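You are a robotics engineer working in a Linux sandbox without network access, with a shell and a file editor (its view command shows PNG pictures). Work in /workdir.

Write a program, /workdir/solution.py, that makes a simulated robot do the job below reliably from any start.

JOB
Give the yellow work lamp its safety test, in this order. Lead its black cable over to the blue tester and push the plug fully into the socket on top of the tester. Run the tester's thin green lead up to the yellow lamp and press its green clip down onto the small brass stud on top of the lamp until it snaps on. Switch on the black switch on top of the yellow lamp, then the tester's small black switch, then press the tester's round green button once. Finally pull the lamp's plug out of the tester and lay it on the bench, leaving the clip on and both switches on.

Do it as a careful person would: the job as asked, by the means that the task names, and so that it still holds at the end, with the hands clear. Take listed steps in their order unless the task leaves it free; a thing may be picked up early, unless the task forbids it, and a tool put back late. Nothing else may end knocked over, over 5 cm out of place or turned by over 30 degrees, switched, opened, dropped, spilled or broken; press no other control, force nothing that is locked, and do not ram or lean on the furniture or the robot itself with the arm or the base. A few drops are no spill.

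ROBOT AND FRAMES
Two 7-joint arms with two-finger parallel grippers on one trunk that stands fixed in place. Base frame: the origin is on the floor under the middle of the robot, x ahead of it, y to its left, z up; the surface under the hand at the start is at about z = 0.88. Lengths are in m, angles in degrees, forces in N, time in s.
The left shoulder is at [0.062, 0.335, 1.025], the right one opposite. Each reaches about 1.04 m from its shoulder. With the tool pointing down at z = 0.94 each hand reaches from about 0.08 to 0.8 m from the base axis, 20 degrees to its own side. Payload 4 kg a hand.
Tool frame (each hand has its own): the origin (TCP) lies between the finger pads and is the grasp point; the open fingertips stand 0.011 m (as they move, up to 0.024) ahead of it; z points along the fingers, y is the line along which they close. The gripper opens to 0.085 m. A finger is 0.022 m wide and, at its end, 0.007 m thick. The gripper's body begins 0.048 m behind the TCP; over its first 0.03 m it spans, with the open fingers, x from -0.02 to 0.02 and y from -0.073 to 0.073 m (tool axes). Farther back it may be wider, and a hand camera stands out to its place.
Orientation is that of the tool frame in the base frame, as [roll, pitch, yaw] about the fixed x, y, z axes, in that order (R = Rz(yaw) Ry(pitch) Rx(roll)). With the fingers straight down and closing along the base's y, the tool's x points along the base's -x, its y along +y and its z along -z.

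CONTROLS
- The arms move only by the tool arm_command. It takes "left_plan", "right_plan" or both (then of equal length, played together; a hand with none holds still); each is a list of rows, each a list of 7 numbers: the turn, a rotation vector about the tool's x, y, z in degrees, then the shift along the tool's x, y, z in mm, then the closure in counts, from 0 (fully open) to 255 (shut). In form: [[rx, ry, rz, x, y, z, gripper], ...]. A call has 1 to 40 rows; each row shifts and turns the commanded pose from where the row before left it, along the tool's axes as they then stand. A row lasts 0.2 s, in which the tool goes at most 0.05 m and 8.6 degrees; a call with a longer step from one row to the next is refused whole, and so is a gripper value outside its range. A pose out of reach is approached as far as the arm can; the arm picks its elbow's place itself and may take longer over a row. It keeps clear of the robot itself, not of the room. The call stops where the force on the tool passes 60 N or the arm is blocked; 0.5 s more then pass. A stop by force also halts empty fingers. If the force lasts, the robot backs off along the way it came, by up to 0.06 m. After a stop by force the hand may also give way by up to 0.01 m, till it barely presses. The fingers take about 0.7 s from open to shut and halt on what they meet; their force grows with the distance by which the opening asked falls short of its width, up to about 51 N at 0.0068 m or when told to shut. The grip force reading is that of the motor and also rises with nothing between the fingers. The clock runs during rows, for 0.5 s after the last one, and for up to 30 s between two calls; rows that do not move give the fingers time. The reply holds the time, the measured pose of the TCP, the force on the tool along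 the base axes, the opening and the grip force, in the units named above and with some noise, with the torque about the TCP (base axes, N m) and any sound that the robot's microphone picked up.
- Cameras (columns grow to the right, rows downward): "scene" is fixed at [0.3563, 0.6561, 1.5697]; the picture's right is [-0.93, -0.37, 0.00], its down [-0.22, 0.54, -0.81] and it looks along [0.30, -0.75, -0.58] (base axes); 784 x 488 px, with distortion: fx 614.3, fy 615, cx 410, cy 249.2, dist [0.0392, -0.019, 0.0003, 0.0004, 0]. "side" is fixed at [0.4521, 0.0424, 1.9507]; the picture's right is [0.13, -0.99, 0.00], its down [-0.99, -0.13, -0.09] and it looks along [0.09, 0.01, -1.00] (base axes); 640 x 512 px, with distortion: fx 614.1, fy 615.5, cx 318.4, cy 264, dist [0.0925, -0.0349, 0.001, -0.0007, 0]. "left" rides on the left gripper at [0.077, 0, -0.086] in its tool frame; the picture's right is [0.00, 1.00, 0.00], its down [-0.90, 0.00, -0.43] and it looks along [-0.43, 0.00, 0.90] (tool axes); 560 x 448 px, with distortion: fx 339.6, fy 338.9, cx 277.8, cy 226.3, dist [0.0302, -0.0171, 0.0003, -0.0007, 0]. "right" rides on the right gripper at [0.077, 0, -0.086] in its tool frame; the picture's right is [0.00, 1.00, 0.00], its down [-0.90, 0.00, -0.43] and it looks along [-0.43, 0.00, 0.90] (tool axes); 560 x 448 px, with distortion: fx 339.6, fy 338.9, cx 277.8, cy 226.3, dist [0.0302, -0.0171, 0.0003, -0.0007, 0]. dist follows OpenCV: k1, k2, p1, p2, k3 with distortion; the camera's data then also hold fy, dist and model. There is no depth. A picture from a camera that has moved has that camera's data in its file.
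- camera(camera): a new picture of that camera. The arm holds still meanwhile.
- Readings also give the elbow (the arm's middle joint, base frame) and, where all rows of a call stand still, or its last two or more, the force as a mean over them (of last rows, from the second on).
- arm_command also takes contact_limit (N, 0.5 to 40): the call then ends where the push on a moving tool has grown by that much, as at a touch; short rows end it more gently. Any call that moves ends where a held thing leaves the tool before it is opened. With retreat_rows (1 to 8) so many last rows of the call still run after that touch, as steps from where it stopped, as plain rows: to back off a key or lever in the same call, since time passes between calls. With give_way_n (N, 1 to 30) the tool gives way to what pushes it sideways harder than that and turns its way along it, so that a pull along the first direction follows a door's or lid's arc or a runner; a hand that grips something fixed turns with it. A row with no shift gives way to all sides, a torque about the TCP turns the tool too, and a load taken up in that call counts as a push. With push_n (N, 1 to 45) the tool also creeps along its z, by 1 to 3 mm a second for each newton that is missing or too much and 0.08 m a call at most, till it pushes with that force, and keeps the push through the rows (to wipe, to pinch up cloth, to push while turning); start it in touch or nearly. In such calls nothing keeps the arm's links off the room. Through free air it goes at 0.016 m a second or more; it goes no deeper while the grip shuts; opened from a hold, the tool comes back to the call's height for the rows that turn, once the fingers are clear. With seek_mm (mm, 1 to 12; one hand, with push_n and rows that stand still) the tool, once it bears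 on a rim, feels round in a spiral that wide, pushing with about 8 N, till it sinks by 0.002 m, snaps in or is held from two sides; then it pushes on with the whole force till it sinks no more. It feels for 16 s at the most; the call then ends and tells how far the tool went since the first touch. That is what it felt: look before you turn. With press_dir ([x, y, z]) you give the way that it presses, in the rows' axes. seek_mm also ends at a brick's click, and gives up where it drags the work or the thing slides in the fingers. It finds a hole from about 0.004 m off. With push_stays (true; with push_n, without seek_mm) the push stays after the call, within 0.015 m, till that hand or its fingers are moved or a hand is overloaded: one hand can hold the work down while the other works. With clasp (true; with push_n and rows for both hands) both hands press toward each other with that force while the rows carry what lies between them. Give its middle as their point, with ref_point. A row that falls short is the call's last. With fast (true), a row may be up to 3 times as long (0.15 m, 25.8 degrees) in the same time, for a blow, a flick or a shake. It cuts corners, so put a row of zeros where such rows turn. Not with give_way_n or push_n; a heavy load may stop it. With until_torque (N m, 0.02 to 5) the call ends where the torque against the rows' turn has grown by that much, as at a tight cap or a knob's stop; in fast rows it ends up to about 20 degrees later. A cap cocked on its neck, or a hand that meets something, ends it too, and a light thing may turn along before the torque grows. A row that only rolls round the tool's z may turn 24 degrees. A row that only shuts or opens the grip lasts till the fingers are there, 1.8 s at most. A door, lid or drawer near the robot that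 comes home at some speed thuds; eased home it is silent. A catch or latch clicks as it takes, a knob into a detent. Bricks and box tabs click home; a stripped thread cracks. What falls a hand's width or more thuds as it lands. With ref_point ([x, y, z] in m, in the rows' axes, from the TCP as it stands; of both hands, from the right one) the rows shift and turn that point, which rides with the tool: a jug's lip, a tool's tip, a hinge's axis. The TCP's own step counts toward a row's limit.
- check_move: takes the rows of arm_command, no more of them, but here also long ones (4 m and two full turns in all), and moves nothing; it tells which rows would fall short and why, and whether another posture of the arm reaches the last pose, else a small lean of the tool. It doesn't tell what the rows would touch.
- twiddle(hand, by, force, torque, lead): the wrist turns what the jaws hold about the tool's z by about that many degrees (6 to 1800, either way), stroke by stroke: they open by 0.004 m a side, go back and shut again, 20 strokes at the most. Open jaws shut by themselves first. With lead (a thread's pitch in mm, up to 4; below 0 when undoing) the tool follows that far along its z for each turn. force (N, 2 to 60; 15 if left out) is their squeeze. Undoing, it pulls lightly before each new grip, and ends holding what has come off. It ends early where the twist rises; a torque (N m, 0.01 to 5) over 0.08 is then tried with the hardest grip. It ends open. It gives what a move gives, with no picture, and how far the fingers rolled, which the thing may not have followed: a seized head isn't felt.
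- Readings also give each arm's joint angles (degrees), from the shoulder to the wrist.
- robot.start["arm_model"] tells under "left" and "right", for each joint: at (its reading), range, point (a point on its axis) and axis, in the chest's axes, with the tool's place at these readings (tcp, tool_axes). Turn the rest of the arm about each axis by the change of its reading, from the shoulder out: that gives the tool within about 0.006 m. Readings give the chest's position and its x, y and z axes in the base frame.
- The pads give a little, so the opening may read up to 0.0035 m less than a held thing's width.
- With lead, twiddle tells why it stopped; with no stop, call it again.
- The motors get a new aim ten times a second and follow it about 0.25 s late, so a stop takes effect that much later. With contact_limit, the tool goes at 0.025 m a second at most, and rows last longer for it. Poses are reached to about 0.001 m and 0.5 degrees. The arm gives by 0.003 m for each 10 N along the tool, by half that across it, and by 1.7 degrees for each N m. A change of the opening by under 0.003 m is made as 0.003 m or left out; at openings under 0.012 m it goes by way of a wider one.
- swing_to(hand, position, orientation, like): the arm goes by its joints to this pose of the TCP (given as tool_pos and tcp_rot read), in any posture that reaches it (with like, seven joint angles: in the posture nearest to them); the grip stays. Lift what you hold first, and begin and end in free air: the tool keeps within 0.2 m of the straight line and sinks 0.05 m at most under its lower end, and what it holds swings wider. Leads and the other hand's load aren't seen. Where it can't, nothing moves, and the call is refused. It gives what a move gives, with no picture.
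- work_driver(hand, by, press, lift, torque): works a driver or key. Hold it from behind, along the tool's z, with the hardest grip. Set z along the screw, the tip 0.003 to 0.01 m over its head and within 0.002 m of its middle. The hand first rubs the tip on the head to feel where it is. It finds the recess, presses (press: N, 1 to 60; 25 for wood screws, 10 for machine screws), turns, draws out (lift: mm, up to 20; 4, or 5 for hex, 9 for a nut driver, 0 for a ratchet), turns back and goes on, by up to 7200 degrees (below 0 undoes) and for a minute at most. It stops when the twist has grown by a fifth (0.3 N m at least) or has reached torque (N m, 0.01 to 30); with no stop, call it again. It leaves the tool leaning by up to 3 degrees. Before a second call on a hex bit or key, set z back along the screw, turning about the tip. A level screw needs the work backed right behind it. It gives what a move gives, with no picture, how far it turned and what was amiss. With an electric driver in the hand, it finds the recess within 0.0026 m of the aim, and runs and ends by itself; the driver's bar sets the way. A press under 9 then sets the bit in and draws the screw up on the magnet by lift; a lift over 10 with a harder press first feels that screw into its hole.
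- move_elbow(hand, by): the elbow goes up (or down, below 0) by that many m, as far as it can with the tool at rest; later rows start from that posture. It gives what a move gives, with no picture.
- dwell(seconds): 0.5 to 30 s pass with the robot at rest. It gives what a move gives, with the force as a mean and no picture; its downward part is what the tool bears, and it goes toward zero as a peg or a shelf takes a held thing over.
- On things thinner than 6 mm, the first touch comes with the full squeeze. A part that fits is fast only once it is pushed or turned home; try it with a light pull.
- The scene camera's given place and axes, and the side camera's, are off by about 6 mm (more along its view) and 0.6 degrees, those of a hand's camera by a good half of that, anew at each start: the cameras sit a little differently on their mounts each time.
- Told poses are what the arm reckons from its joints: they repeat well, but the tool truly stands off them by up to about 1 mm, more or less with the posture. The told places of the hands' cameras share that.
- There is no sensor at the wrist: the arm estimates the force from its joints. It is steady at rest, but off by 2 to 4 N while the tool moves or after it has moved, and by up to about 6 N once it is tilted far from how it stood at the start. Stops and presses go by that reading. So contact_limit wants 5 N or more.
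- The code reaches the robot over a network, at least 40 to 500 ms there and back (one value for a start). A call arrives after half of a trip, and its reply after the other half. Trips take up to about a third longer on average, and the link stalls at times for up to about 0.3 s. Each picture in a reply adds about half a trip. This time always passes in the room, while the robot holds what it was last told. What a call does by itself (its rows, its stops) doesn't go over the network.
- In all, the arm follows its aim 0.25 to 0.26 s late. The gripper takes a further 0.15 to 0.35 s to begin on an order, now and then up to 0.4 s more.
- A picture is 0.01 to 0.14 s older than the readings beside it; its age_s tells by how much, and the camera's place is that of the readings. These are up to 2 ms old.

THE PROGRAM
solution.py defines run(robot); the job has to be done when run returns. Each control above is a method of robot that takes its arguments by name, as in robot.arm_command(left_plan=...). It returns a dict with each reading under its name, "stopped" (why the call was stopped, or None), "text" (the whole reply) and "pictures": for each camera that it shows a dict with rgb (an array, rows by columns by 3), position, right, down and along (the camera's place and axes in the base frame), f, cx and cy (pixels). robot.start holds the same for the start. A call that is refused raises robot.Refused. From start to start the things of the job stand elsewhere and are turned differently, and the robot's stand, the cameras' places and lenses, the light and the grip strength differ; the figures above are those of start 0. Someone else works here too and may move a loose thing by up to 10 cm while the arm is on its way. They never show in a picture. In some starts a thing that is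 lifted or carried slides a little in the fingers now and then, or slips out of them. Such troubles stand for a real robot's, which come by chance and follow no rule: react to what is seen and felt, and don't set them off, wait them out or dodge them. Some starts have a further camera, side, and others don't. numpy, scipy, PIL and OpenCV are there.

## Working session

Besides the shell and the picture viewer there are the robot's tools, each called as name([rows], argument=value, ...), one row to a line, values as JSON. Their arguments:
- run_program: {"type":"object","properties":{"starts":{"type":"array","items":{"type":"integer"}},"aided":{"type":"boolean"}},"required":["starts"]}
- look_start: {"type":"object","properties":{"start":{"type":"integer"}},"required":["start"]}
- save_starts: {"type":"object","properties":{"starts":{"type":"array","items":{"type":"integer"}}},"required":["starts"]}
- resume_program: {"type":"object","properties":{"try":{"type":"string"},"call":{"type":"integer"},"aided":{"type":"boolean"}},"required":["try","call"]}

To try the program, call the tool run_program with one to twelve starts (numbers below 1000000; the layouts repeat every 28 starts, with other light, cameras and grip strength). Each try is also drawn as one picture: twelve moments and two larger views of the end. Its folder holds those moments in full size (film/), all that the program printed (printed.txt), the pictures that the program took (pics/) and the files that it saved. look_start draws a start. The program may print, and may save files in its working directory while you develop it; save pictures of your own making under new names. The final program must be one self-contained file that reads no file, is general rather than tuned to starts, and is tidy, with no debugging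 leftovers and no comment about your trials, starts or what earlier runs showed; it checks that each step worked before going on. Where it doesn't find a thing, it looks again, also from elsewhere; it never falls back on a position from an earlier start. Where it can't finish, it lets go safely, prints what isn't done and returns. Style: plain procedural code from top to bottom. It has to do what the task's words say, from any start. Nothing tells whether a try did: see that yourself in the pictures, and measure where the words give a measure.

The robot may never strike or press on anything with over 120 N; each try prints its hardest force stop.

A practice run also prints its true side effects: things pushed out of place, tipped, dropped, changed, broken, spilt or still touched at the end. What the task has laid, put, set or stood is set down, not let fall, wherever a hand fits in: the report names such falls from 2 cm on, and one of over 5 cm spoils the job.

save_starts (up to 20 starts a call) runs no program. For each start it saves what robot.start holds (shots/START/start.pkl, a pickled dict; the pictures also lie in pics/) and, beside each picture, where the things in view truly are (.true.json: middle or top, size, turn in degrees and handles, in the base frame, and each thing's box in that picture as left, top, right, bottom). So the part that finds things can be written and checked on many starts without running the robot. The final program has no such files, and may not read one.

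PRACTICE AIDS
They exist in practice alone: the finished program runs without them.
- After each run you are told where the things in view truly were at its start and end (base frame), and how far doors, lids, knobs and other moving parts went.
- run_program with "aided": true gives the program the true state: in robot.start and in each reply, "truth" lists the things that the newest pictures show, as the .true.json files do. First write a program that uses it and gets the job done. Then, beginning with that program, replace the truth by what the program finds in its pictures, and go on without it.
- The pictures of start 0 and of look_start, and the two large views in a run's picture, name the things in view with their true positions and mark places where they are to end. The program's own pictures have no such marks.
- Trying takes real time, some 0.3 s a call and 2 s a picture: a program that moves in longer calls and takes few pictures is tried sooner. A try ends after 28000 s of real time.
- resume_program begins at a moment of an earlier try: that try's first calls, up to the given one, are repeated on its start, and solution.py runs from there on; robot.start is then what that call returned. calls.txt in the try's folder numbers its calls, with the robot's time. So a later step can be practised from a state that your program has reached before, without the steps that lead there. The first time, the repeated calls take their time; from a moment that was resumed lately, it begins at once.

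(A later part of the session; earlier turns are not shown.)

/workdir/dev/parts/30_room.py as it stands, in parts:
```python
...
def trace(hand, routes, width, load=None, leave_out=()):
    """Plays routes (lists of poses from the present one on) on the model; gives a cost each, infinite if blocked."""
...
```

run_program(starts=[0,1,15,23], aided=true)

```text
start 0: the program ran to its end; ended at 227 s after 110 calls; force stops 0; side effects: none; picture: runs/012_start0/film.png
truly, at the start (base frame, m): yellow task lamp plug middle [0.871, 0.069, 0.902], turned 174.0 degrees; test outlet on top of the appliance tester middle [0.6, -0.195, 0.958], turned 90.0 degrees; yellow task lamp middle [0.613, 0.248, 0.967], turned 11.0 degrees; yellow task lamp switch middle [0.614, 0.243, 1.06], turned to -0.0 degrees (shut 0.0, open 60.0); appliance tester power switch middle [0.565, -0.035, 0.95], turned to -0.0 degrees (shut 0.0, open 60.0); appliance tester test button middle [0.57, -0.09, 0.944], slid to -0.0 (shut 0.0, open 0.004); voltage pen switch middle [0.417, -0.333, 0.908], turned to -0.0 degrees (shut 0.0, open 60.0); voltage pen middle [0.407, -0.385, 0.891], turned 170.0 degrees; heat gun dial middle [0.505, -0.6, 1.095], turned to 0.0 degrees (shut 0.0, open 120.0); earth test lead middle [0.459, -0.034, 0.883]; electrician bench second drawer middle [0.526, -0.312, 0.762], slid to 0.0 (shut 0.0, open 0.34); white flex offcut middle [0.382, 0.025, 0.883]; green earth clip middle [0.52, 0.12, 0.897], turned -90.0 degrees; heat gun lead middle [0.762, -0.528, 1.041]
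truly, at the end (base frame, m): yellow task lamp plug middle [0.803, -0.031, 0.902], turned 159.0 degrees; test outlet on top of the appliance tester middle [0.6, -0.195, 0.958], turned 90.0 degrees; yellow task lamp middle [0.614, 0.248, 0.967], turned 11.0 degrees; yellow task lamp switch middle [0.613, 0.253, 1.06], turned to 60.0 degrees (shut 0.0, open 60.0); appliance tester power switch middle [0.575, -0.035, 0.95], turned to 60.0 degrees (shut 0.0, open 60.0); appliance tester test button middle [0.57, -0.09, 0.944], slid to -0.0 (shut 0.0, open 0.004); heat gun dial middle [0.505, -0.6, 1.095], turned to 0.0 degrees (shut 0.0, open 120.0); red task lamp switch middle [0.645, 0.43, 1.06], turned to -0.0 degrees (shut 0.0, open 60.0); green earth clip middle [0.653, 0.256, 1.071], turned -8.0 degrees; voltage pen switch middle [0.417, -0.333, 0.908], turned to -0.0 degrees (shut 0.0, open 60.0); voltage pen middle [0.407, -0.385, 0.891], turned 170.0 degrees; red task lamp middle [0.65, 0.43, 0.967], turned -90.0 degrees; ceiling rose middle [0.76, 0.31, 1.467], turned -89.0 degrees; ceiling rose middle [0.76, 0.41, 1.467], turned -89.0 degrees; cross screwdriver middle [0.753, -0.25, 1.465], turned -92.0 degrees; ceiling rose middle [0.76, 0.21, 1.467], turned -88.0 degrees
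truly, parts that move: yellow task lamp switch turns from 0 (shut) to 60 (open) degrees: -0 at the start, -0 to 60 on the way, 60 at the end; appliance tester power switch turns from 0 (shut) to 60 (open) degrees: -0 at the start, -0 to 60 on the way, 60 at the end; appliance tester test button slides from 0 (shut) to 4 (open) mm: -0 at the start, -0 to 3 on the way, -0 at the end; voltage pen switch turns from 0 (shut) to 60 (open) degrees: -0 at the start, -0 to -0 on the way, -0 at the end; heat gun dial turns from 0 (shut) to 120 (open) degrees: 0 at the start, 0 to 0 on the way, 0 at the end; electrician bench second drawer slides from 0 (shut) to 340 (open) mm: 0 at the start, 0 to 0 on the way, 0 at the end; red task lamp switch turns from 0 (shut) to 60 (open) degrees: -0 at the start, -0 to -0 on the way, -0 at the end; electrician bench first drawer slides from 0 (shut) to 340 (open) mm: 0 at the start, 0 to 0 on the way, 0 at the end
7.8, 1046.3] [-177.1, -30.1, -1.0] q [4, 12, -18, 102, 18, 39, -32] F [-0.4, -0.6, 0.4] w 0.0624 
 203.2      travel right [[564.1, -197.8, 1047.7] [-177.2, -30.3, -1.1]] -> True
 203.2      #101 pic right plug [0.6, -0.195, 0.979] y90.0 t0 lamp [0.614, 0.248, 0.967] y11.0 t0 clip [0.653, 0.256, 1.071] y-8.0 t0
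 203.2      fit (v101) [[599.7, -195.0, 986.8] [-0.3, -2.4, 90.3]] (14,8,5..5) -> ([[599.9, -195.4, 986.4] [-0.3, -2.3, 89.6]],0.768)
 207.1      #102 arm_c R 14 {'contact_limit': 12} [592.6, -196.3, 998.5] [-177.1, -30.1, -2.0] q [7, 18, -15, 103, 24, 32, -38] F [-2.0, -1.1, 1.7] w 0.0624 
 209.2      #103 arm_c R 1  [592.3, -195.8, 1001.2] [-177.6, -30.3, -1.4] q [7, 18, -15, 103, 24, 32, -38] F [-1.0, -0.4, 3.5] w 0.0364 
 209.2    take_hold -> right cpu 0.7
 212.1    #104 arm_c R 11  [591.9, -196.6, 1058.2] [-177.2, -30.1, -1.8] q [4, 15, -17, 96, 19, 42, -32] F [-1.9, 1.4, -1.3] w 0.0359 ['heard: pop']
 212.1    #105 pic right plug [0.6, -0.196, 1.035] y90.0 t2 lamp [0.614, 0.248, 0.967] y11.0 t0 clip [0.653, 0.256, 1.071] y-8.0 t0
 212.1    fit (v105) [[599.7, -196.1, 1044.7] [-0.1, -2.4, 89.6]] -> ([[599.3, -196.8, 1044.0] [-0.5, -1.8, 89.4]],0.830)
 212.1    lay_down right plug
 212.1      best_goal right plug (([[500.3, 94.9, 910.6] [0.0, 0.0, 0.0]],3.792),([[500.3, 94.9, 910.6] [0.0, 0.0, 45.0]],3.089),([[500.3, 94.9, 910.6] [0.0, 0.0, 90.0]],2.667)..80) -> [[800.0, -25.8, 910.6] [0.0, 0.0, 90.0]]
 216.2      #106 arm_c R 13  [792.2, -26.2, 942.6] [-179.1, -29.5, -0.4] q [23, 55, -12, 45, 27, 55, -39] F [-1.3, -0.2, -1.0] w 0.0359 
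 216.2      travel right [[792.8, -25.2, 944.9] [-179.2, -29.6, -0.2]] [[-0.003, 0.001, 0.019, 0.028]] -> True
 218.9      #107 arm_c R 15 {'contact_limit': 6} [793.2, -25.8, 925.7] [-179.2, -29.8, -0.4] q [24, 56, -11, 47, 28, 53, -40] F [-0.3, -0.9, 1.5] w 0.0359 ['stopped in row 10 (right hand): the force on the tool change']
 220.3      #108 arm_c R 1  [793.1, -25.7, 925.7] [-179.2, -29.8, -0.4] q [24, 56, -11, 47, 28, 53, -40] F [-0.4, -0.7, 0.9] w 0.0616 
 222.2      #109 arm_c R 6  [770.2, -25.9, 980.1] [-179.3, -29.5, -0.4] q [24, 51, -11, 48, 26, 58, -39] F [-0.6, -0.3, -0.9] w 0.0616 
 222.2    lay_down -> True
 222.2  unplug -> True cpu 1.2
Done: unplug the lamp and lay the plug on the bench
 226.7  #110 arm_c R 16  [421.4, -360.0, 1271.9] [-180.0, -34.9, 0.2] q [-5, -16, 3, 88, -4, 73, 8] F [-1.0, -0.4, 0.1] w 0.0616 
 226.7  travel right [[420.0, -360.0, 1270.0] [180.0, -35.0, 0.0]] -> True cpu 0.5

start 1: the program ran to its end; ended at 338 s after 180 calls; force stops 0; side effects: none; picture: runs/012_start1/film.png
truly, at the start (base frame, m): yellow task lamp plug middle [0.926, 0.038, 0.902], turned -175.0 degrees; test outlet on top of the appliance tester middle [0.65, -0.195, 0.958], turned 90.0 degrees; yellow task lamp middle [0.545, 0.397, 0.967], turned 105.0 degrees; yellow task lamp switch middle [0.55, 0.398, 1.06], turned to -0.0 degrees (shut 0.0, open 60.0); appliance tester power switch middle [0.615, -0.035, 0.95], turned to -0.0 degrees (shut 0.0, open 60.0); appliance tester test button middle [0.62, -0.09, 0.944], slid to -0.0 (shut 0.0, open 0.004); voltage pen switch middle [0.467, -0.333, 0.908], turned to -0.0 degrees (shut 0.0, open 60.0); voltage pen middle [0.457, -0.385, 0.891], turned 170.0 degrees; earth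 test lead middle [0.509, -0.034, 0.883]; electrician bench second drawer middle [0.576, -0.312, 0.762], slid to 0.0 (shut 0.0, open 0.34); white flex offcut middle [0.432, 0.025, 0.883]
truly, at the end (base frame, m): yellow task lamp plug middle [0.807, -0.036, 0.902], turned 99.0 degrees; test outlet on top of the appliance tester middle [0.65, -0.195, 0.958], turned 90.0 degrees; yellow task lamp middle [0.547, 0.395, 0.967], turned 106.0 degrees; yellow task lamp switch middle [0.542, 0.394, 1.06], turned to 60.0 degrees (shut 0.0, open 60.0); appliance tester power switch middle [0.625, -0.035, 0.95], turned to 60.0 degrees (shut 0.0, open 60.0); appliance tester test button middle [0.62, -0.09, 0.944], slid to -0.0 (shut 0.0, open 0.004); green earth clip middle [0.536, 0.434, 1.071], turned -64.0 degrees; heat gun dial middle [0.555, -0.6, 1.095], turned to 0.0 degrees (shut 0.0, open 120.0); red task lamp switch middle [0.695, 0.43, 1.06], turned to -0.0 degrees (shut 0.0, open 60.0); voltage pen switch middle [0.467, -0.333, 0.908], turned to -0.0 degrees (shut 0.0, open 60.0); voltage pen middle [0.457, -0.385, 0.891], turned 170.0 degrees; earth test lead middle [0.449, 0.197, 0.915]; red task lamp middle [0.7, 0.43, 0.967], turned -90.0 degrees; ceiling rose middle [0.81, 0.31, 1.467], turned -89.0 degrees; cross screwdriver middle [0.803, -0.25, 1.465], turned -92.0 degrees
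truly, parts that move: yellow task lamp switch turns from 0 (shut) to 60 (open) degrees: -0 at the start, -0 to 60 on the way, 60 at the end; appliance tester power switch turns from 0 (shut) to 60 (open) degrees: -0 at the start, -0 to 60 on the way, 60 at the end; appliance tester test button slides from 0 (shut) to 4 (open) mm: -0 at the start, -0 to 2.7 on the way, -0 at the end; voltage pen switch turns from 0 (shut) to 60 (open) degrees: -0 at the start, -0 to -0 on the way, -0 at the end; electrician bench second drawer slides from 0 (shut) to 340 (open) mm: 0 at the start, 0 to 0 on the way, 0 at the end; red task lamp switch turns from 0 (shut) to 60 (open) degrees: -0 at the start, -0 to -0 on the way, -0 at the end; electrician bench first drawer slides from 0 (shut) to 340 (open) mm: 0 at the start, 0 to 0 on the way, 0 at the end; heat gun dial turns from 0 (shut) to 120 (open) degrees: 0 at the start, 0 to 0 on the way, 0 at the end
2, -0.5] w 0.0848 
 317.5      find_lamp (v159,v160,v162..10)
 317.5        likely_places (v159,v160,v162..10) yellow (1.045) -> ([[555.0, 380.0, 1045.0] [0.0, 0.0, 90.0]])
 317.5        fit (v162,v163,v165..8) [[555.0, 380.0, 880.0] [0.0, 0.0, 90.0]] (25,16,12..7) -> ([[552.0, 378.4, 880.0] [-0.0, 0.0, 106.1]],0.597)
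 317.5        stud_contrast (v162,v163,v165..8) [[552.0, 378.4, 880.0] [-0.0, 0.0, 106.1]] -> -0.28647065
 317.5        stud_contrast (v162,v163,v165..8) [[552.0, 378.4, 880.0] [0.0, -0.0, -73.9]] -> 0.6044889
 317.5      find_lamp -> True
 317.5      likely_places (v159,v160,v162..10) red (1.045) -> ([[705.0, 430.0, 1045.0] [0.0, 0.0, 90.0]])
 317.5    survey -> None cpu 1.0
 317.5    find_loose plug
 317.5      likely_places (v159,v160,v162..10) black [0.898, 0.912, 0.96] -> ([[810.0, -30.0, 912.0] [0.0, 0.0, 0.0]],[[675.0, 480.0, 898.0] [0.0, 0.0, 0.0]],[[680.0, 380.0, 898.0] [0.0, 0.0, 0.0]]..4)
 320.4      #174 swing L 0  [420.0, 360.1, 1269.9] [-179.8, -34.7, 0.0] q [-7, -16, 1, 88, -5, 73, 8] F [-1.1, 0.3, 0.0] w 0.0848 
 325.1      #175 arm_c R 18  [751.2, -30.1, 996.1] [-179.9, -30.0, -0.2] q [20, 49, -24, 52, 40, 60, -46] F [0.9, 0.1, -0.1] w 0.0852 
 325.1      travel right [[751.2, -30.0, 995.8] [180.0, -30.0, 0.0]] None -> True cpu 0.5
 325.1      #176 pic right plug [0.807, -0.036, 0.902] y99.0 t1 lamp [0.547, 0.395, 0.967] y106.0 t0 clip [0.536, 0.434, 1.071] y-64.0 t0
 329.0      #177 arm_c R 13  [786.1, -120.0, 955.8] [179.4, -60.1, 75.5] q [-25, 81, -84, 50, 27, 57, 66] F [0.0, -1.2, 1.1] w 0.0852 
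 332.8      #178 move_ R 0  [786.2, -119.5, 955.9] [179.7, -60.0, 75.3] q [-9, 62, -14, 51, -53, 65, 102] F [-1.5, -1.5, 1.9] w 0.0852 
 332.8      travel right [[786.0, -119.7, 955.2] [180.0, -60.0, 75.0]] None -> True
 332.8      #179 pic right plug [0.807, -0.036, 0.902] y99.0 t1 lamp [0.547, 0.395, 0.967] y106.0 t0 clip [0.536, 0.434, 1.071] y-64.0 t0
 332.8      likely_places (v176,v179) black [0.898, 0.912, 0.96] -> ([[815.0, -35.0, 912.0] [0.0, 0.0, 0.0]],[[745.0, -50.0, 912.0] [0.0, 0.0, 0.0]])
 332.8      pose_in (v176,v179) plug [0.815, -0.035, 0.912] -> ([[806.3, -36.8, 910.4] [1.3, 0.2, 99.0]],0.891)
 332.8    find_loose -> True cpu 1.4
 332.8  unplug -> True cpu 3.5
Done: unplug the lamp and lay the plug on the bench
 337.8  #180 arm_c R 16  [419.6, -360.2, 1270.8] [179.8, -34.9, 0.1] q [-2, -16, 5, 88, -2, 73, 6] F [-0.7, -0.1, 1.2] w 0.0852 
 337.8  travel right [[420.0, -360.0, 1270.0] [180.0, -35.0, 0.0]] -> True

start 15: the program ran to its end; ended at 99 s after 52 calls; force stops 0; side effects: none; picture: runs/012_start15/film.png
truly, at the start (base frame, m): yellow task lamp plug middle [0.796, 0.187, 0.902], turned -40.0 degrees; test outlet on top of the appliance tester middle [0.6, -0.245, 0.958], turned 90.0 degrees; yellow task lamp middle [0.718, 0.075, 0.967], turned 167.0 degrees; yellow task lamp switch middle [0.719, 0.08, 1.06], turned to -0.0 degrees (shut 0.0, open 60.0); appliance tester power switch middle [0.565, -0.085, 0.95], turned to -0.0 degrees (shut 0.0, open 60.0); appliance tester test button middle [0.57, -0.14, 0.944], slid to -0.0 (shut 0.0, open 0.004); voltage pen switch middle [0.417, -0.383, 0.908], turned to -0.0 degrees (shut 0.0, open 60.0); voltage pen middle [0.407, -0.435, 0.891], turned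 170.0 degrees; heat gun dial middle [0.505, -0.65, 1.095], turned to 0.0 degrees (shut 0.0, open 120.0); earth test lead middle [0.459, -0.084, 0.883]; white flex offcut middle [0.382, -0.025, 0.883]; electrician bench second drawer middle [0.526, -0.362, 0.762], slid to 0.0 (shut 0.0, open 0.34); green earth clip middle [0.52, 0.07, 0.897], turned -90.0 degrees; red task lamp switch middle [0.645, 0.38, 1.06], turned to -0.0 degrees (shut 0.0, open 60.0)
truly, at the end (base frame, m): yellow task lamp plug middle [0.796, 0.187, 0.902], turned -40.0 degrees; test outlet on top of the appliance tester middle [0.6, -0.245, 0.958], turned 90.0 degrees; yellow task lamp middle [0.718, 0.075, 0.967], turned 167.0 degrees; yellow task lamp switch middle [0.719, 0.08, 1.06], turned to -0.0 degrees (shut 0.0, open 60.0); appliance tester power switch middle [0.565, -0.085, 0.95], turned to -0.0 degrees (shut 0.0, open 60.0); appliance tester test button middle [0.57, -0.14, 0.944], slid to -0.0 (shut 0.0, open 0.004); red task lamp switch middle [0.645, 0.38, 1.06], turned to -0.0 degrees (shut 0.0, open 60.0); heat gun dial middle [0.505, -0.65, 1.095], turned to 0.0 degrees (shut 0.0, open 120.0); voltage pen switch middle [0.417, -0.383, 0.908], turned to -0.0 degrees (shut 0.0, open 60.0); red task lamp middle [0.65, 0.38, 0.967], turned -90.0 degrees; voltage pen middle [0.407, -0.435, 0.891], turned 170.0 degrees; ceiling rose middle [0.76, 0.36, 1.467], turned -89.0 degrees; cross screwdriver middle [0.753, -0.3, 1.465], turned -92.0 degrees; ceiling rose middle [0.76, 0.26, 1.467], turned -89.0 degrees; ceiling rose middle [0.76, 0.16, 1.467], turned -88.0 degrees
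truly, parts that move: yellow task lamp switch turns from 0 (shut) to 60 (open) degrees: -0 at the start, -0 to -0 on the way, -0 at the end; appliance tester power switch turns from 0 (shut) to 60 (open) degrees: -0 at the start, -0 to -0 on the way, -0 at the end; appliance tester test button slides from 0 (shut) to 4 (open) mm: -0 at the start, -0 to -0 on the way, -0 at the end; voltage pen switch turns from 0 (shut) to 60 (open) degrees: -0 at the start, -0 to -0 on the way, -0 at the end; heat gun dial turns from 0 (shut) to 120 (open) degrees: 0 at the start, 0 to 0 on the way, 0 at the end; electrician bench second drawer slides from 0 (shut) to 340 (open) mm: 0 at the start, 0 to 0 on the way, 0 at the end; red task lamp switch turns from 0 (shut) to 60 (open) degrees: -0 at the start, -0 to -0 on the way, -0 at the end; electrician bench first drawer slides from 0 (shut) to 340 (open) mm: 0 at the start, 0 to 0 on the way, 0 at the end
9, -2.9, 0.7]],0.524)
  82.2  find_loose -> True cpu 1.2
  82.2  take_hold plug (([[599.2, -244.3, 988.9] [0.0, 0.0, 89.7]],0),([[599.2, -244.3, 988.9] [-0.0, -0.0, -90.3]],4))
  82.2    plan_carry plug (([[599.2, -244.3, 988.9] [0.0, 0.0, 89.7]],0),([[599.2, -244.3, 988.9] [-0.0, -0.0, -90.3]],4)) -> ()
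  82.2  take_hold -> None
  82.2  find_loose plug
  82.2    likely_places (v4,v5,v7..10) black [0.898, 0.912, 0.96] -> ([[620.0, 415.0, 912.0] [0.0, 0.0, 0.0]],[[620.0, 330.0, 898.0] [0.0, 0.0, 0.0]],[[665.0, 60.0, 898.0] [0.0, 0.0, 0.0]]..4)
  86.2    #46 arm_c L 11  [569.9, 444.5, 996.5] [-179.9, -30.2, -30.1] q [-20, 20, 10, 99, -39, 50, 81] F [-0.2, -0.5, -0.3] w 0.0851 
  86.2    travel left [[569.1, 444.4, 995.8] [180.0, -30.0, -30.0]] None -> True
  86.2    #47 pic left plug [0.796, 0.187, 0.902] y-40.0 t1 lamp [0.718, 0.075, 0.967] y167.0 t0 clip [0.52, 0.07, 0.897] y-90.0 t0
  89.5    #48 arm_c L 10  [595.2, 510.2, 939.0] [-179.6, -69.9, -75.3] q [-48, 65, -7, 56, -51, 100, 128] F [0.7, 0.3, 2.8] w 0.0851 
  89.5    travel left [[594.4, 510.6, 938.4] [180.0, -70.0, -75.0]] None -> True
  89.5    #49 pic left plug [0.796, 0.187, 0.902] y-40.0 t1 lamp [0.718, 0.075, 0.967] y167.0 t0 clip [0.52, 0.07, 0.897] y-90.0 t0
  89.5    likely_places (v47,v49) black [0.898, 0.912, 0.96] -> ([[620.0, 340.0, 898.0] [0.0, 0.0, 0.0]],[[630.0, 490.0, 960.0] [0.0, 0.0, 0.0]])
  89.5    pose_in (v47,v49) plug [0.62, 0.34, 0.898] -> ([[617.6, 329.4, 882.8] [-168.1, -2.1, 0.6]],0.514)
  89.5  find_loose -> True cpu 1.2
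  89.5  take_hold plug (([[599.2, -244.3, 988.9] [0.0, 0.0, 89.7]],0),([[599.2, -244.3, 988.9] [-0.0, -0.0, -90.3]],4))
  89.5    plan_carry plug (([[599.2, -244.3, 988.9] [0.0, 0.0, 89.7]],0),([[599.2, -244.3, 988.9] [-0.0, -0.0, -90.3]],4)) -> ()
  89.5  take_hold -> None
  94.5  #50 arm_c L 17  [420.4, 359.9, 1270.2] [-179.8, -35.3, 0.1] q [-53, -18, -24, 88, -24, 77, 27] F [-0.8, -1.1, -0.7] w 0.0851 
  95.8  #51 move_ L 0  [419.8, 359.0, 1270.0] [-179.9, -35.3, 0.0] q [-46, -18, -21, 88, -21, 76, 24] F [0.9, -0.1, -0.6] w 0.0851 
  95.8  travel left [[420.0, 360.0, 1270.0] [180.0, -35.0, 0.0]] -> True
  98.5  #52 swing L 0  [419.9, 360.5, 1269.9] [-179.9, -35.1, 0.1] q [-8, -16, 1, 89, -5, 73, 9] F [-0.7, -0.6, 0.4] w 0.0851 
Not done: plug the lamp into the tester
Not done: snap the clip onto the stud
Not done: switch the lamp on
Not done: switch the tester on
Not done: press the test button
Not done: unplug the lamp and lay the plug on the bench

start 23: the program ran to its end; ended at 676 s after 286 calls; force stops 1, the hardest at 65 N; side effects: none; picture: runs/012_start23/film.png
truly, at the start (base frame, m): yellow task lamp plug middle [0.782, -0.098, 0.902], turned -144.0 degrees; test outlet on top of the appliance tester middle [0.6, -0.195, 0.958], turned 90.0 degrees; yellow task lamp middle [0.477, 0.39, 0.967], turned 109.0 degrees; yellow task lamp switch middle [0.482, 0.392, 1.06], turned to -0.0 degrees (shut 0.0, open 60.0); appliance tester power switch middle [0.565, -0.035, 0.95], turned to -0.0 degrees (shut 0.0, open 60.0); appliance tester test button middle [0.57, -0.09, 0.944], slid to -0.0 (shut 0.0, open 0.004); voltage pen switch middle [0.417, -0.333, 0.908], turned to -0.0 degrees (shut 0.0, open 60.0); voltage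 pen middle [0.407, -0.385, 0.891], turned 170.0 degrees; heat gun dial middle [0.505, -0.6, 1.095], turned to 0.0 degrees (shut 0.0, open 120.0); earth test lead middle [0.459, -0.034, 0.883]; electrician bench second drawer middle [0.526, -0.312, 0.762], slid to 0.0 (shut 0.0, open 0.34); white flex offcut middle [0.382, 0.025, 0.883]; heat gun lead middle [0.762, -0.528, 1.041]
truly, at the end (base frame, m): yellow task lamp plug middle [0.6, -0.195, 0.979], turned -90.0 degrees; test outlet on top of the appliance tester middle [0.6, -0.195, 0.958], turned 90.0 degrees; yellow task lamp middle [0.477, 0.39, 0.967], turned 108.0 degrees; yellow task lamp switch middle [0.473, 0.389, 1.06], turned to 59.4 degrees (shut 0.0, open 60.0); appliance tester power switch middle [0.575, -0.035, 0.95], turned to 60.0 degrees (shut 0.0, open 60.0); appliance tester test button middle [0.57, -0.09, 0.944], slid to -0.0 (shut 0.0, open 0.004); green earth clip middle [0.465, 0.428, 1.071], turned 53.0 degrees; heat gun dial middle [0.505, -0.6, 1.095], turned to 0.0 degrees (shut 0.0, open 120.0); red task lamp switch middle [0.645, 0.43, 1.06], turned to -0.0 degrees (shut 0.0, open 60.0); voltage pen switch middle [0.417, -0.333, 0.908], turned to -0.0 degrees (shut 0.0, open 60.0); voltage pen middle [0.407, -0.385, 0.891], turned 170.0 degrees; red task lamp middle [0.65, 0.43, 0.967], turned -90.0 degrees; ceiling rose middle [0.76, 0.41, 1.467], turned -89.0 degrees; ceiling rose middle [0.76, 0.31, 1.467], turned -89.0 degrees; earth test lead middle [0.466, 0.17, 0.93]; ceiling rose middle [0.76, 0.21, 1.467], turned -88.0 degrees
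truly, parts that move: yellow task lamp switch turns from 0 (shut) to 60 (open) degrees: -0 at the start, -0 to 59.4 on the way, 59.4 at the end; appliance tester power switch turns from 0 (shut) to 60 (open) degrees: -0 at the start, -0 to 60 on the way, 60 at the end; appliance tester test button slides from 0 (shut) to 4 (open) mm: -0 at the start, -0 to 2.6 on the way, -0 at the end; voltage pen switch turns from 0 (shut) to 60 (open) degrees: -0 at the start, -0 to -0 on the way, -0 at the end; heat gun dial turns from 0 (shut) to 120 (open) degrees: 0 at the start, 0 to 0 on the way, 0 at the end; electrician bench second drawer slides from 0 (shut) to 340 (open) mm: 0 at the start, 0 to 0 on the way, 0 at the end; red task lamp switch turns from 0 (shut) to 60 (open) degrees: -0 at the start, -0 to -0 on the way, -0 at the end; electrician bench first drawer slides from 0 (shut) to 340 (open) mm: 0 at the start, 0 to 0 on the way, 0 at the end
0.979] y-90.0 t1 lamp [0.477, 0.39, 0.967] y108.0 t0 clip [0.465, 0.428, 1.071] y53.0 t0
 656.7      #278 arm_c L 12  [555.8, 522.0, 988.0] [-179.2, -70.1, -60.6] q [-77, 62, -53, 78, -26, 70, 111] F [3.4, 1.7, 1.6] w 0.0848 
 659.2      #279 move_ L 0  [555.7, 521.3, 987.5] [-179.2, -70.1, -60.6] q [-60, 51, -16, 80, -53, 85, 130] F [4.2, 0.5, 1.2] w 0.0848 
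 659.2      travel left [[555.5, 520.7, 986.4] [180.0, -70.0, -60.0]] None -> True
 659.2      #280 pic left plug [0.6, -0.195, 0.979] y-90.0 t1 lamp [0.477, 0.39, 0.967] y108.0 t0 clip [0.465, 0.428, 1.071] y53.0 t0
 659.2      likely_places (v277,v280) black [0.898, 0.912, 0.96] -> ([[520.0, 440.0, 960.0] [0.0, 0.0, 0.0]],[[615.0, 385.0, 898.0] [0.0, 0.0, 0.0]])
 659.2      pose_in (v277,v280) plug [0.52, 0.44, 0.96] -> ([[515.5, 437.3, 949.4] [110.6, 82.4, -47.6]],0.425)
 659.2      pose_in (v277,v280) plug [0.615, 0.385, 0.898] -> ([[613.3, 382.4, 882.1] [-118.1, 72.4, 62.0]],0.467)
 663.4      #281 arm_c L 8  [573.4, 506.9, 997.1] [-179.6, -29.9, -45.1] q [-36, 29, -1, 84, -32, 64, 94] F [1.3, 2.6, -1.1] w 0.0848 
 663.4      travel left [[573.4, 506.6, 995.8] [180.0, -30.0, -45.0]] None -> True
 663.4      #282 pic left plug [0.6, -0.195, 0.979] y-90.0 t1 lamp [0.477, 0.39, 0.967] y108.0 t0 clip [0.465, 0.428, 1.071] y53.0 t0
 667.5      #283 arm_c L 10  [589.3, 561.6, 939.3] [-178.9, -70.1, -75.9] q [-54, 71, -16, 43, -44, 105, 122] F [3.0, 0.6, 2.0] w 0.0848 
 667.5      travel left [[589.4, 560.6, 938.4] [180.0, -70.0, -75.0]] None -> True
 667.5      #284 pic left plug [0.6, -0.195, 0.979] y-90.0 t1 lamp [0.477, 0.39, 0.967] y108.0 t0 clip [0.465, 0.428, 1.071] y53.0 t0
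 667.5      likely_places (v282,v284) black [0.898, 0.912, 0.96] -> ([[620.0, 390.0, 898.0] [0.0, 0.0, 0.0]],[[615.0, 475.0, 912.0] [0.0, 0.0, 0.0]])
 667.5      pose_in (v282,v284) plug [0.62, 0.39, 0.898] -> ([[616.4, 379.3, 882.7] [-167.6, -3.5, 0.7]],0.490)
 667.5      pose_in (v282,v284) plug [0.615, 0.475, 0.912] -> ([[612.7, 480.8, 922.3] [76.5, -2.2, 89.9]],0.339)
 667.5    find_loose -> False cpu 9.6
 667.5  unplug -> False cpu 12.5
 673.4  #285 arm_c L 16  [419.6, 360.3, 1270.3] [-179.8, -35.1, 0.1] q [-31, -16, -13, 88, -14, 74, 18] F [-0.4, 2.0, -2.0] w 0.0848 
 673.4  travel left [[420.0, 360.0, 1270.0] [180.0, -35.0, 0.0]] -> True
 675.8  #286 swing L 0  [419.9, 360.1, 1270.4] [-179.9, -35.0, 0.0] q [-8, -16, 1, 88, -5, 73, 9] F [-0.4, 2.4, -0.8] w 0.0848 
Not done: unplug the lamp and lay the plug on the bench
```

```bash
cd /workdir; cat > dev/lg.sh <<'EOF'
#!/bin/bash
# lg.sh rundir from to : compact log between two times
d=$1; f=$d/trace.txt; [ -f $f ] || f=$d/printed.txt
awk -v a=${2:-0} -v b=${3:-9999} '($1+0>=a && $1+0<=b) || /^(Done|Not|Trace)/' $f | grep -v "travel .*-> True\|likely_places\|stud_contrast" | sed -e 's/  */ /g; s/, /,/g; s/lamp \[[^]]*\] y[-0-9.]* t0 //; s/stopped in row/STOP/; s/: the force on the tool.*//; s/(([^)]*),([^)]*)\(,([^)]*)\)*\(\.\.[0-9]*\)*)/G/; s/\.0\([],]\)/\1/g' | cut -c1-${W:-190}
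EOF
chmod +x dev/lg.sh; grep -c . runs/012*/printed.txt; grep -h "ELBOW" runs/012*/printed.txt; dev/lg.sh runs/012_start0 35 115
```

```text
runs/012_start0/printed.txt:216
runs/012_start1/printed.txt:348
runs/012_start15/printed.txt:143
runs/012_start23/printed.txt:520
 111.9    ELBOW OFF 0.095 predicted [75, 52, 11, 93, 54, 81, -144]
 120.2    ELBOW OFF 0.07 predicted [0, 27, -26, 90, 4, 58, 45]
  74.9    ELBOW OFF 0.153 predicted [-31, 1, -63, 126, 93, 28, -111]
 137.9    ELBOW OFF 0.051 predicted [65, 46, 7, 89, 54, 76, -134]
 203.4    ELBOW OFF 0.038 predicted [49, 49, -20, 87, 57, 97, -149]
 261.2      ELBOW OFF 0.071 predicted [37, 25, -14, 109, 83, 41, -114]
  85.8    ELBOW OFF 0.321 predicted [-7, 28, 39, 111, -80, 96, 138]
 166.2    ELBOW OFF 0.049 predicted [64, 44, -3, 93, 56, 83, -141]
 174.8    ELBOW OFF 0.078 predicted [2, 36, -30, 75, 9, 75, 100]
 379.6    ELBOW OFF 0.069 predicted [53, 27, 1, 113, 75, 47, -126]
 388.3    ELBOW OFF 0.068 predicted [-15, 45, -36, 70, -7, 67, 66]
 506.0      ELBOW OFF 0.234 predicted [8, 63, -46, 41, 34, 55, 11]
 548.0      ELBOW OFF 0.04 predicted [-68, 55, -32, 79, -42, 78, 123]
Done: find the tester and the lamp
 39.0 #19 swing R 0 [419.8,-360,1270.5] [-179.7,-34.8,-0.1] q [-9,-16,1,88,-6,73,10] F [-1.4,-0.6,1.1] w 0.0853 
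 43.9 #20 arm_c L 18 [818.1,89.2,995.8] [-179.9,-30.1,-15.2] q [10,53,-25,43,26,57,-14] F [2.3,0.8,-2.1] w 0.0853 
 43.9 #21 pic left plug [0.871,0.069,0.902] y174.0 t15 clip [0.52,0.12,0.897] y-90.0 t0
 47.4 #22 arm_c L 10 [793.7,27.7,956.4] [179.9,-60.1,29.9] q [48,62,18,50,49,57,-95] F [1.7,0.8,-1.4] w 0.0853 
 47.4 #23 pic left plug [0.871,0.069,0.902] y174.0 t15 clip [0.52,0.12,0.897] y-90.0 t0
 47.4 pose_in (v21,v23) plug [0.875,0.075,0.912] -> ([[871.7,71,909.4] [15,0.8,174.1]],0.884)
 47.4 find_loose -> True cpu 1.2
 47.4 take_hold plug G
 47.4 plan_carry plug G -> ((left,[[18.8,-0,22.4] [180,-40,180]]),(left,[[25.3,-0,14.6] [180,-60,180]]),(left,[[27.4,-0,10] [180,-70,180]]))
 51.0 #24 arm_c L 9 [819.2,92.6,972.1] [160.5,-39,6.1] q [3,48,-26,68,28,26,-33] F [1.4,1.2,-2.6] w 0.0624 
 52.9 #25 move_ L 0 [819.1,92.5,972.5] [160.5,-39,6.1] q [8,46,-14,68,10,24,-20] F [1.8,1.3,-1.7] w 0.0624 
 52.9 #26 pic left plug [0.871,0.069,0.902] y174.0 t15 clip [0.52,0.12,0.897] y-90.0 t0
 52.9 fit (v26) [[871.7,71,909.4] [15,0.8,174.1]] (14,8,5..5) -> ([[871.1,70.7,910.3] [15,0.5,173.8]],0.788)
 56.7 #27 arm_c L 13 {'contact_limit': 12} [853.2,77.5,932.7] [160.5,-39,6.1] q [10,53,-13,60,10,25,-20] F [1.5,0.3,-1.2] w 0.0624 
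 58.7 #28 arm_c L 1 [853.1,77.5,933.1] [160.4,-39,6.1] q [10,53,-13,60,10,25,-20] F [1.3,0.3,-1.3] w 0.04 
 58.7 take_hold -> left
 58.7 insert_plug left
 60.5 #29 arm_c L 5 [852.7,77,972.7] [160.4,-39,6.1] q [10,51,-14,57,9,30,-20] F [1.1,0.4,-1.2] w 0.04 
 60.5 best_goal left plug G -> [[599.6,-195.2,988.8] [0,0.1,89.9]]
 60.5 lead_round_lamp left [[599.6,-195.2,988.8] [0,0.1,89.9]]
 60.5 lead_round_lamp -> True
 65.9 #30 arm_c L 21 [598.2,-176.1,1053.6] [-179.9,-40.1,-90.3] q [14,53,-48,46,6,63,51] F [0.6,1.4,-1.4] w 0.04 
 68.0 #31 move_ L 0 [598.1,-176.2,1053.8] [-179.9,-40,-90.3] q [23,48,-18,47,-22,65,63] F [0.5,1.8,-0.7] w 0.04 
 71.2 #32 arm_c R 9 [480.4,-196.1,1103.7] [179.5,-60.2,0.2] q [-48,-24,-63,132,18,2,-42] F [-1.6,-0.7,1.1] w 0.0853 
 74.9 #33 move_ R 0 [480.5,-195.9,1103.7] [179.6,-60.1,0.2] q [-21,-11,-52,132,85,22,-109] F [-1.4,-0.7,0] w 0.0853 
 74.9 #34 pic right plug [0.598,-0.194,1.021] y91.0 t1 clip [0.52,0.12,0.897] y-90.0 t0
 74.9 #35 pic left plug [0.599,-0.194,1.021] y91.0 t1 clip [0.52,0.12,0.897] y-90.0 t0
 74.9 fit (v35,v34) [[598.2,-195,1031.2] [-0.1,0,89.8]] -> ([[598.3,-194.1,1030.1] [-0.6,3.2,90.5]],0.726)
 77.0 #36 arm_c L 3 [599.1,-178.2,1037.5] [179.4,-36.9,-90.5] q [25,50,-16,43,-20,68,61] F [1.2,1.8,0.2] w 0.04 
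 78.2 #37 arm_c L 2 [599.4,-179.1,1037.3] [179.3,-36.9,-90.5] q [25,50,-16,43,-20,68,61] F [0.6,1.4,-0.3] w 0.04 
 79.3 #38 arm_c L 2 [600.8,-178.5,1037.3] [179.4,-36.9,-90.5] q [25,51,-16,42,-20,68,61] F [0.7,1.4,0] w 0.04 
 80.6 #39 arm_c L 2 [600,-178.7,1037.8] [179.4,-36.9,-90.5] q [25,50,-16,43,-20,68,61] F [0.7,0.9,0] w 0.04 
 80.6 push_plug_home left
 83.8 #40 arm_c L 15 {'contact_limit': 8} [600,-179.3,1025.1] [179.4,-37.2,-90.5] q [25,50,-15,45,-21,66,63] F [2.3,0,0.5] w 0.04 ['STOP 12 (left hand)
 85.9 #41 arm_c L 7 {'push_n': 25} [599.9,-178.2,1017.6] [179.9,-38.2,-90.9] q [24,50,-16,48,-22,64,65] F [-1.1,5.5,21.5] w 0.04 
 88.6 #42 arm_c L 7 {'push_n': 45} [600.1,-177.1,1010.6] [-179.6,-39.3,-91.1] q [23,50,-17,51,-22,61,67] F [-0.3,2.1,1.5] w 0.04 ['heard: snap','STOP 7 (left hand): the arm was blocked; the 
 90.3 #43 arm_c L 5 {'push_n': 2} [600.2,-177.1,1010.6] [-179.7,-39.2,-91] q [23,50,-17,51,-22,61,66] F [-1.8,3.9,3.2] w 0.04 
 92.3 #44 arm_c L 1 [600.2,-177.1,1010.6] [-179.7,-39.2,-90.9] q [23,50,-17,51,-22,61,66] F [2,1.3,1] w 0.0541 
 94.3 #45 arm_c L 6 [601.9,-148.7,1061.2] [-179.7,-39.2,-90.9] q [21,46,-18,48,-22,67,65] F [2.8,1.2,-0.3] w 0.0541 
 94.3 push_plug_home -> True
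 94.3 insert_plug -> True cpu 1.0
 94.3 #46 pic left plug [0.6,-0.195,0.979] y90.0 t0 clip [0.52,0.12,0.897] y-90.0 t0
 94.3 #47 pic right plug [0.6,-0.195,0.979] y90.0 t0 clip [0.52,0.12,0.897] y-90.0 t0
 94.3 fit (v46,v47) [[599.6,-195.2,988.8] [0,0.1,89.9]] (16,10,6..5) -> ([[599.7,-195,986.8] [-0.3,-2.4,90.3]],0.777)
Done: plug the lamp into the tester
 94.3 find_loose clip
 99.2 #48 arm_c R 10 [420.1,-359.6,1268.8] [179.5,-35,0.2] q [25,-18,19,89,9,73,-5] F [-1,-0.3,0.4] w 0.0853 
 101.7 #49 swing R 0 [420.4,-360.4,1270.1] [-180,-34.8,-0.2] q [-7,-16,2,88,-4,73,8] F [-1.3,1.1,0.7] w 0.0853 
 104.9 #50 arm_c L 10 [521.2,151.1,997.1] [-179.9,-10.3,-90] q [8,26,-10,84,-6,68,75] F [-0.2,0.8,-0.7] w 0.0848 
 104.9 #51 pic left plug [0.6,-0.195,0.979] y90.0 t0 clip [0.52,0.12,0.897] y-90.0 t0
 111.9 #52 arm_c L 20 [450.9,54.5,924.4] [179.6,-69.9,45.2] q [90,56,36,93,39,68,-131] F [1,-0.8,-2.8] w 0.0848 
 111.9 ELBOW OFF 0.095 predicted [75,52,11,93,54,81,-144]
 113.7 #53 move_ L 0 [451,54.3,924.7] [179.6,-69.9,45.2] q [78,52,16,93,52,78,-142] F [1.6,-0.4,-3.2] w 0.0848 
 113.7 #54 pic left plug [0.6,-0.195,0.979] y90.0 t0 clip [0.52,0.12,0.897] y-90.0 t0
 113.7 pose_in (v51,v54) clip [0.523,0.125,0.898] -> ([[520.2,120.3,895.8] [-0.2,-0.9,-90.2]],0.799)
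 113.7 find_loose -> True cpu 2.0
 113.7 take_hold clip G
 113.7 plan_carry clip G -> ((left,[[-2.3,-0.8,19.7] [180,-10,20]]),(left,[[-1.9,-1.6,19.7] [180,-10,40]]),(left,[[-4,-3.4,20.5] [180,-20,40]])..32)
Done: snap the clip onto the stud
Done: switch the lamp on
Done: switch the tester on
Done: press the test button
Done: unplug the lamp and lay the plug on the bench
```

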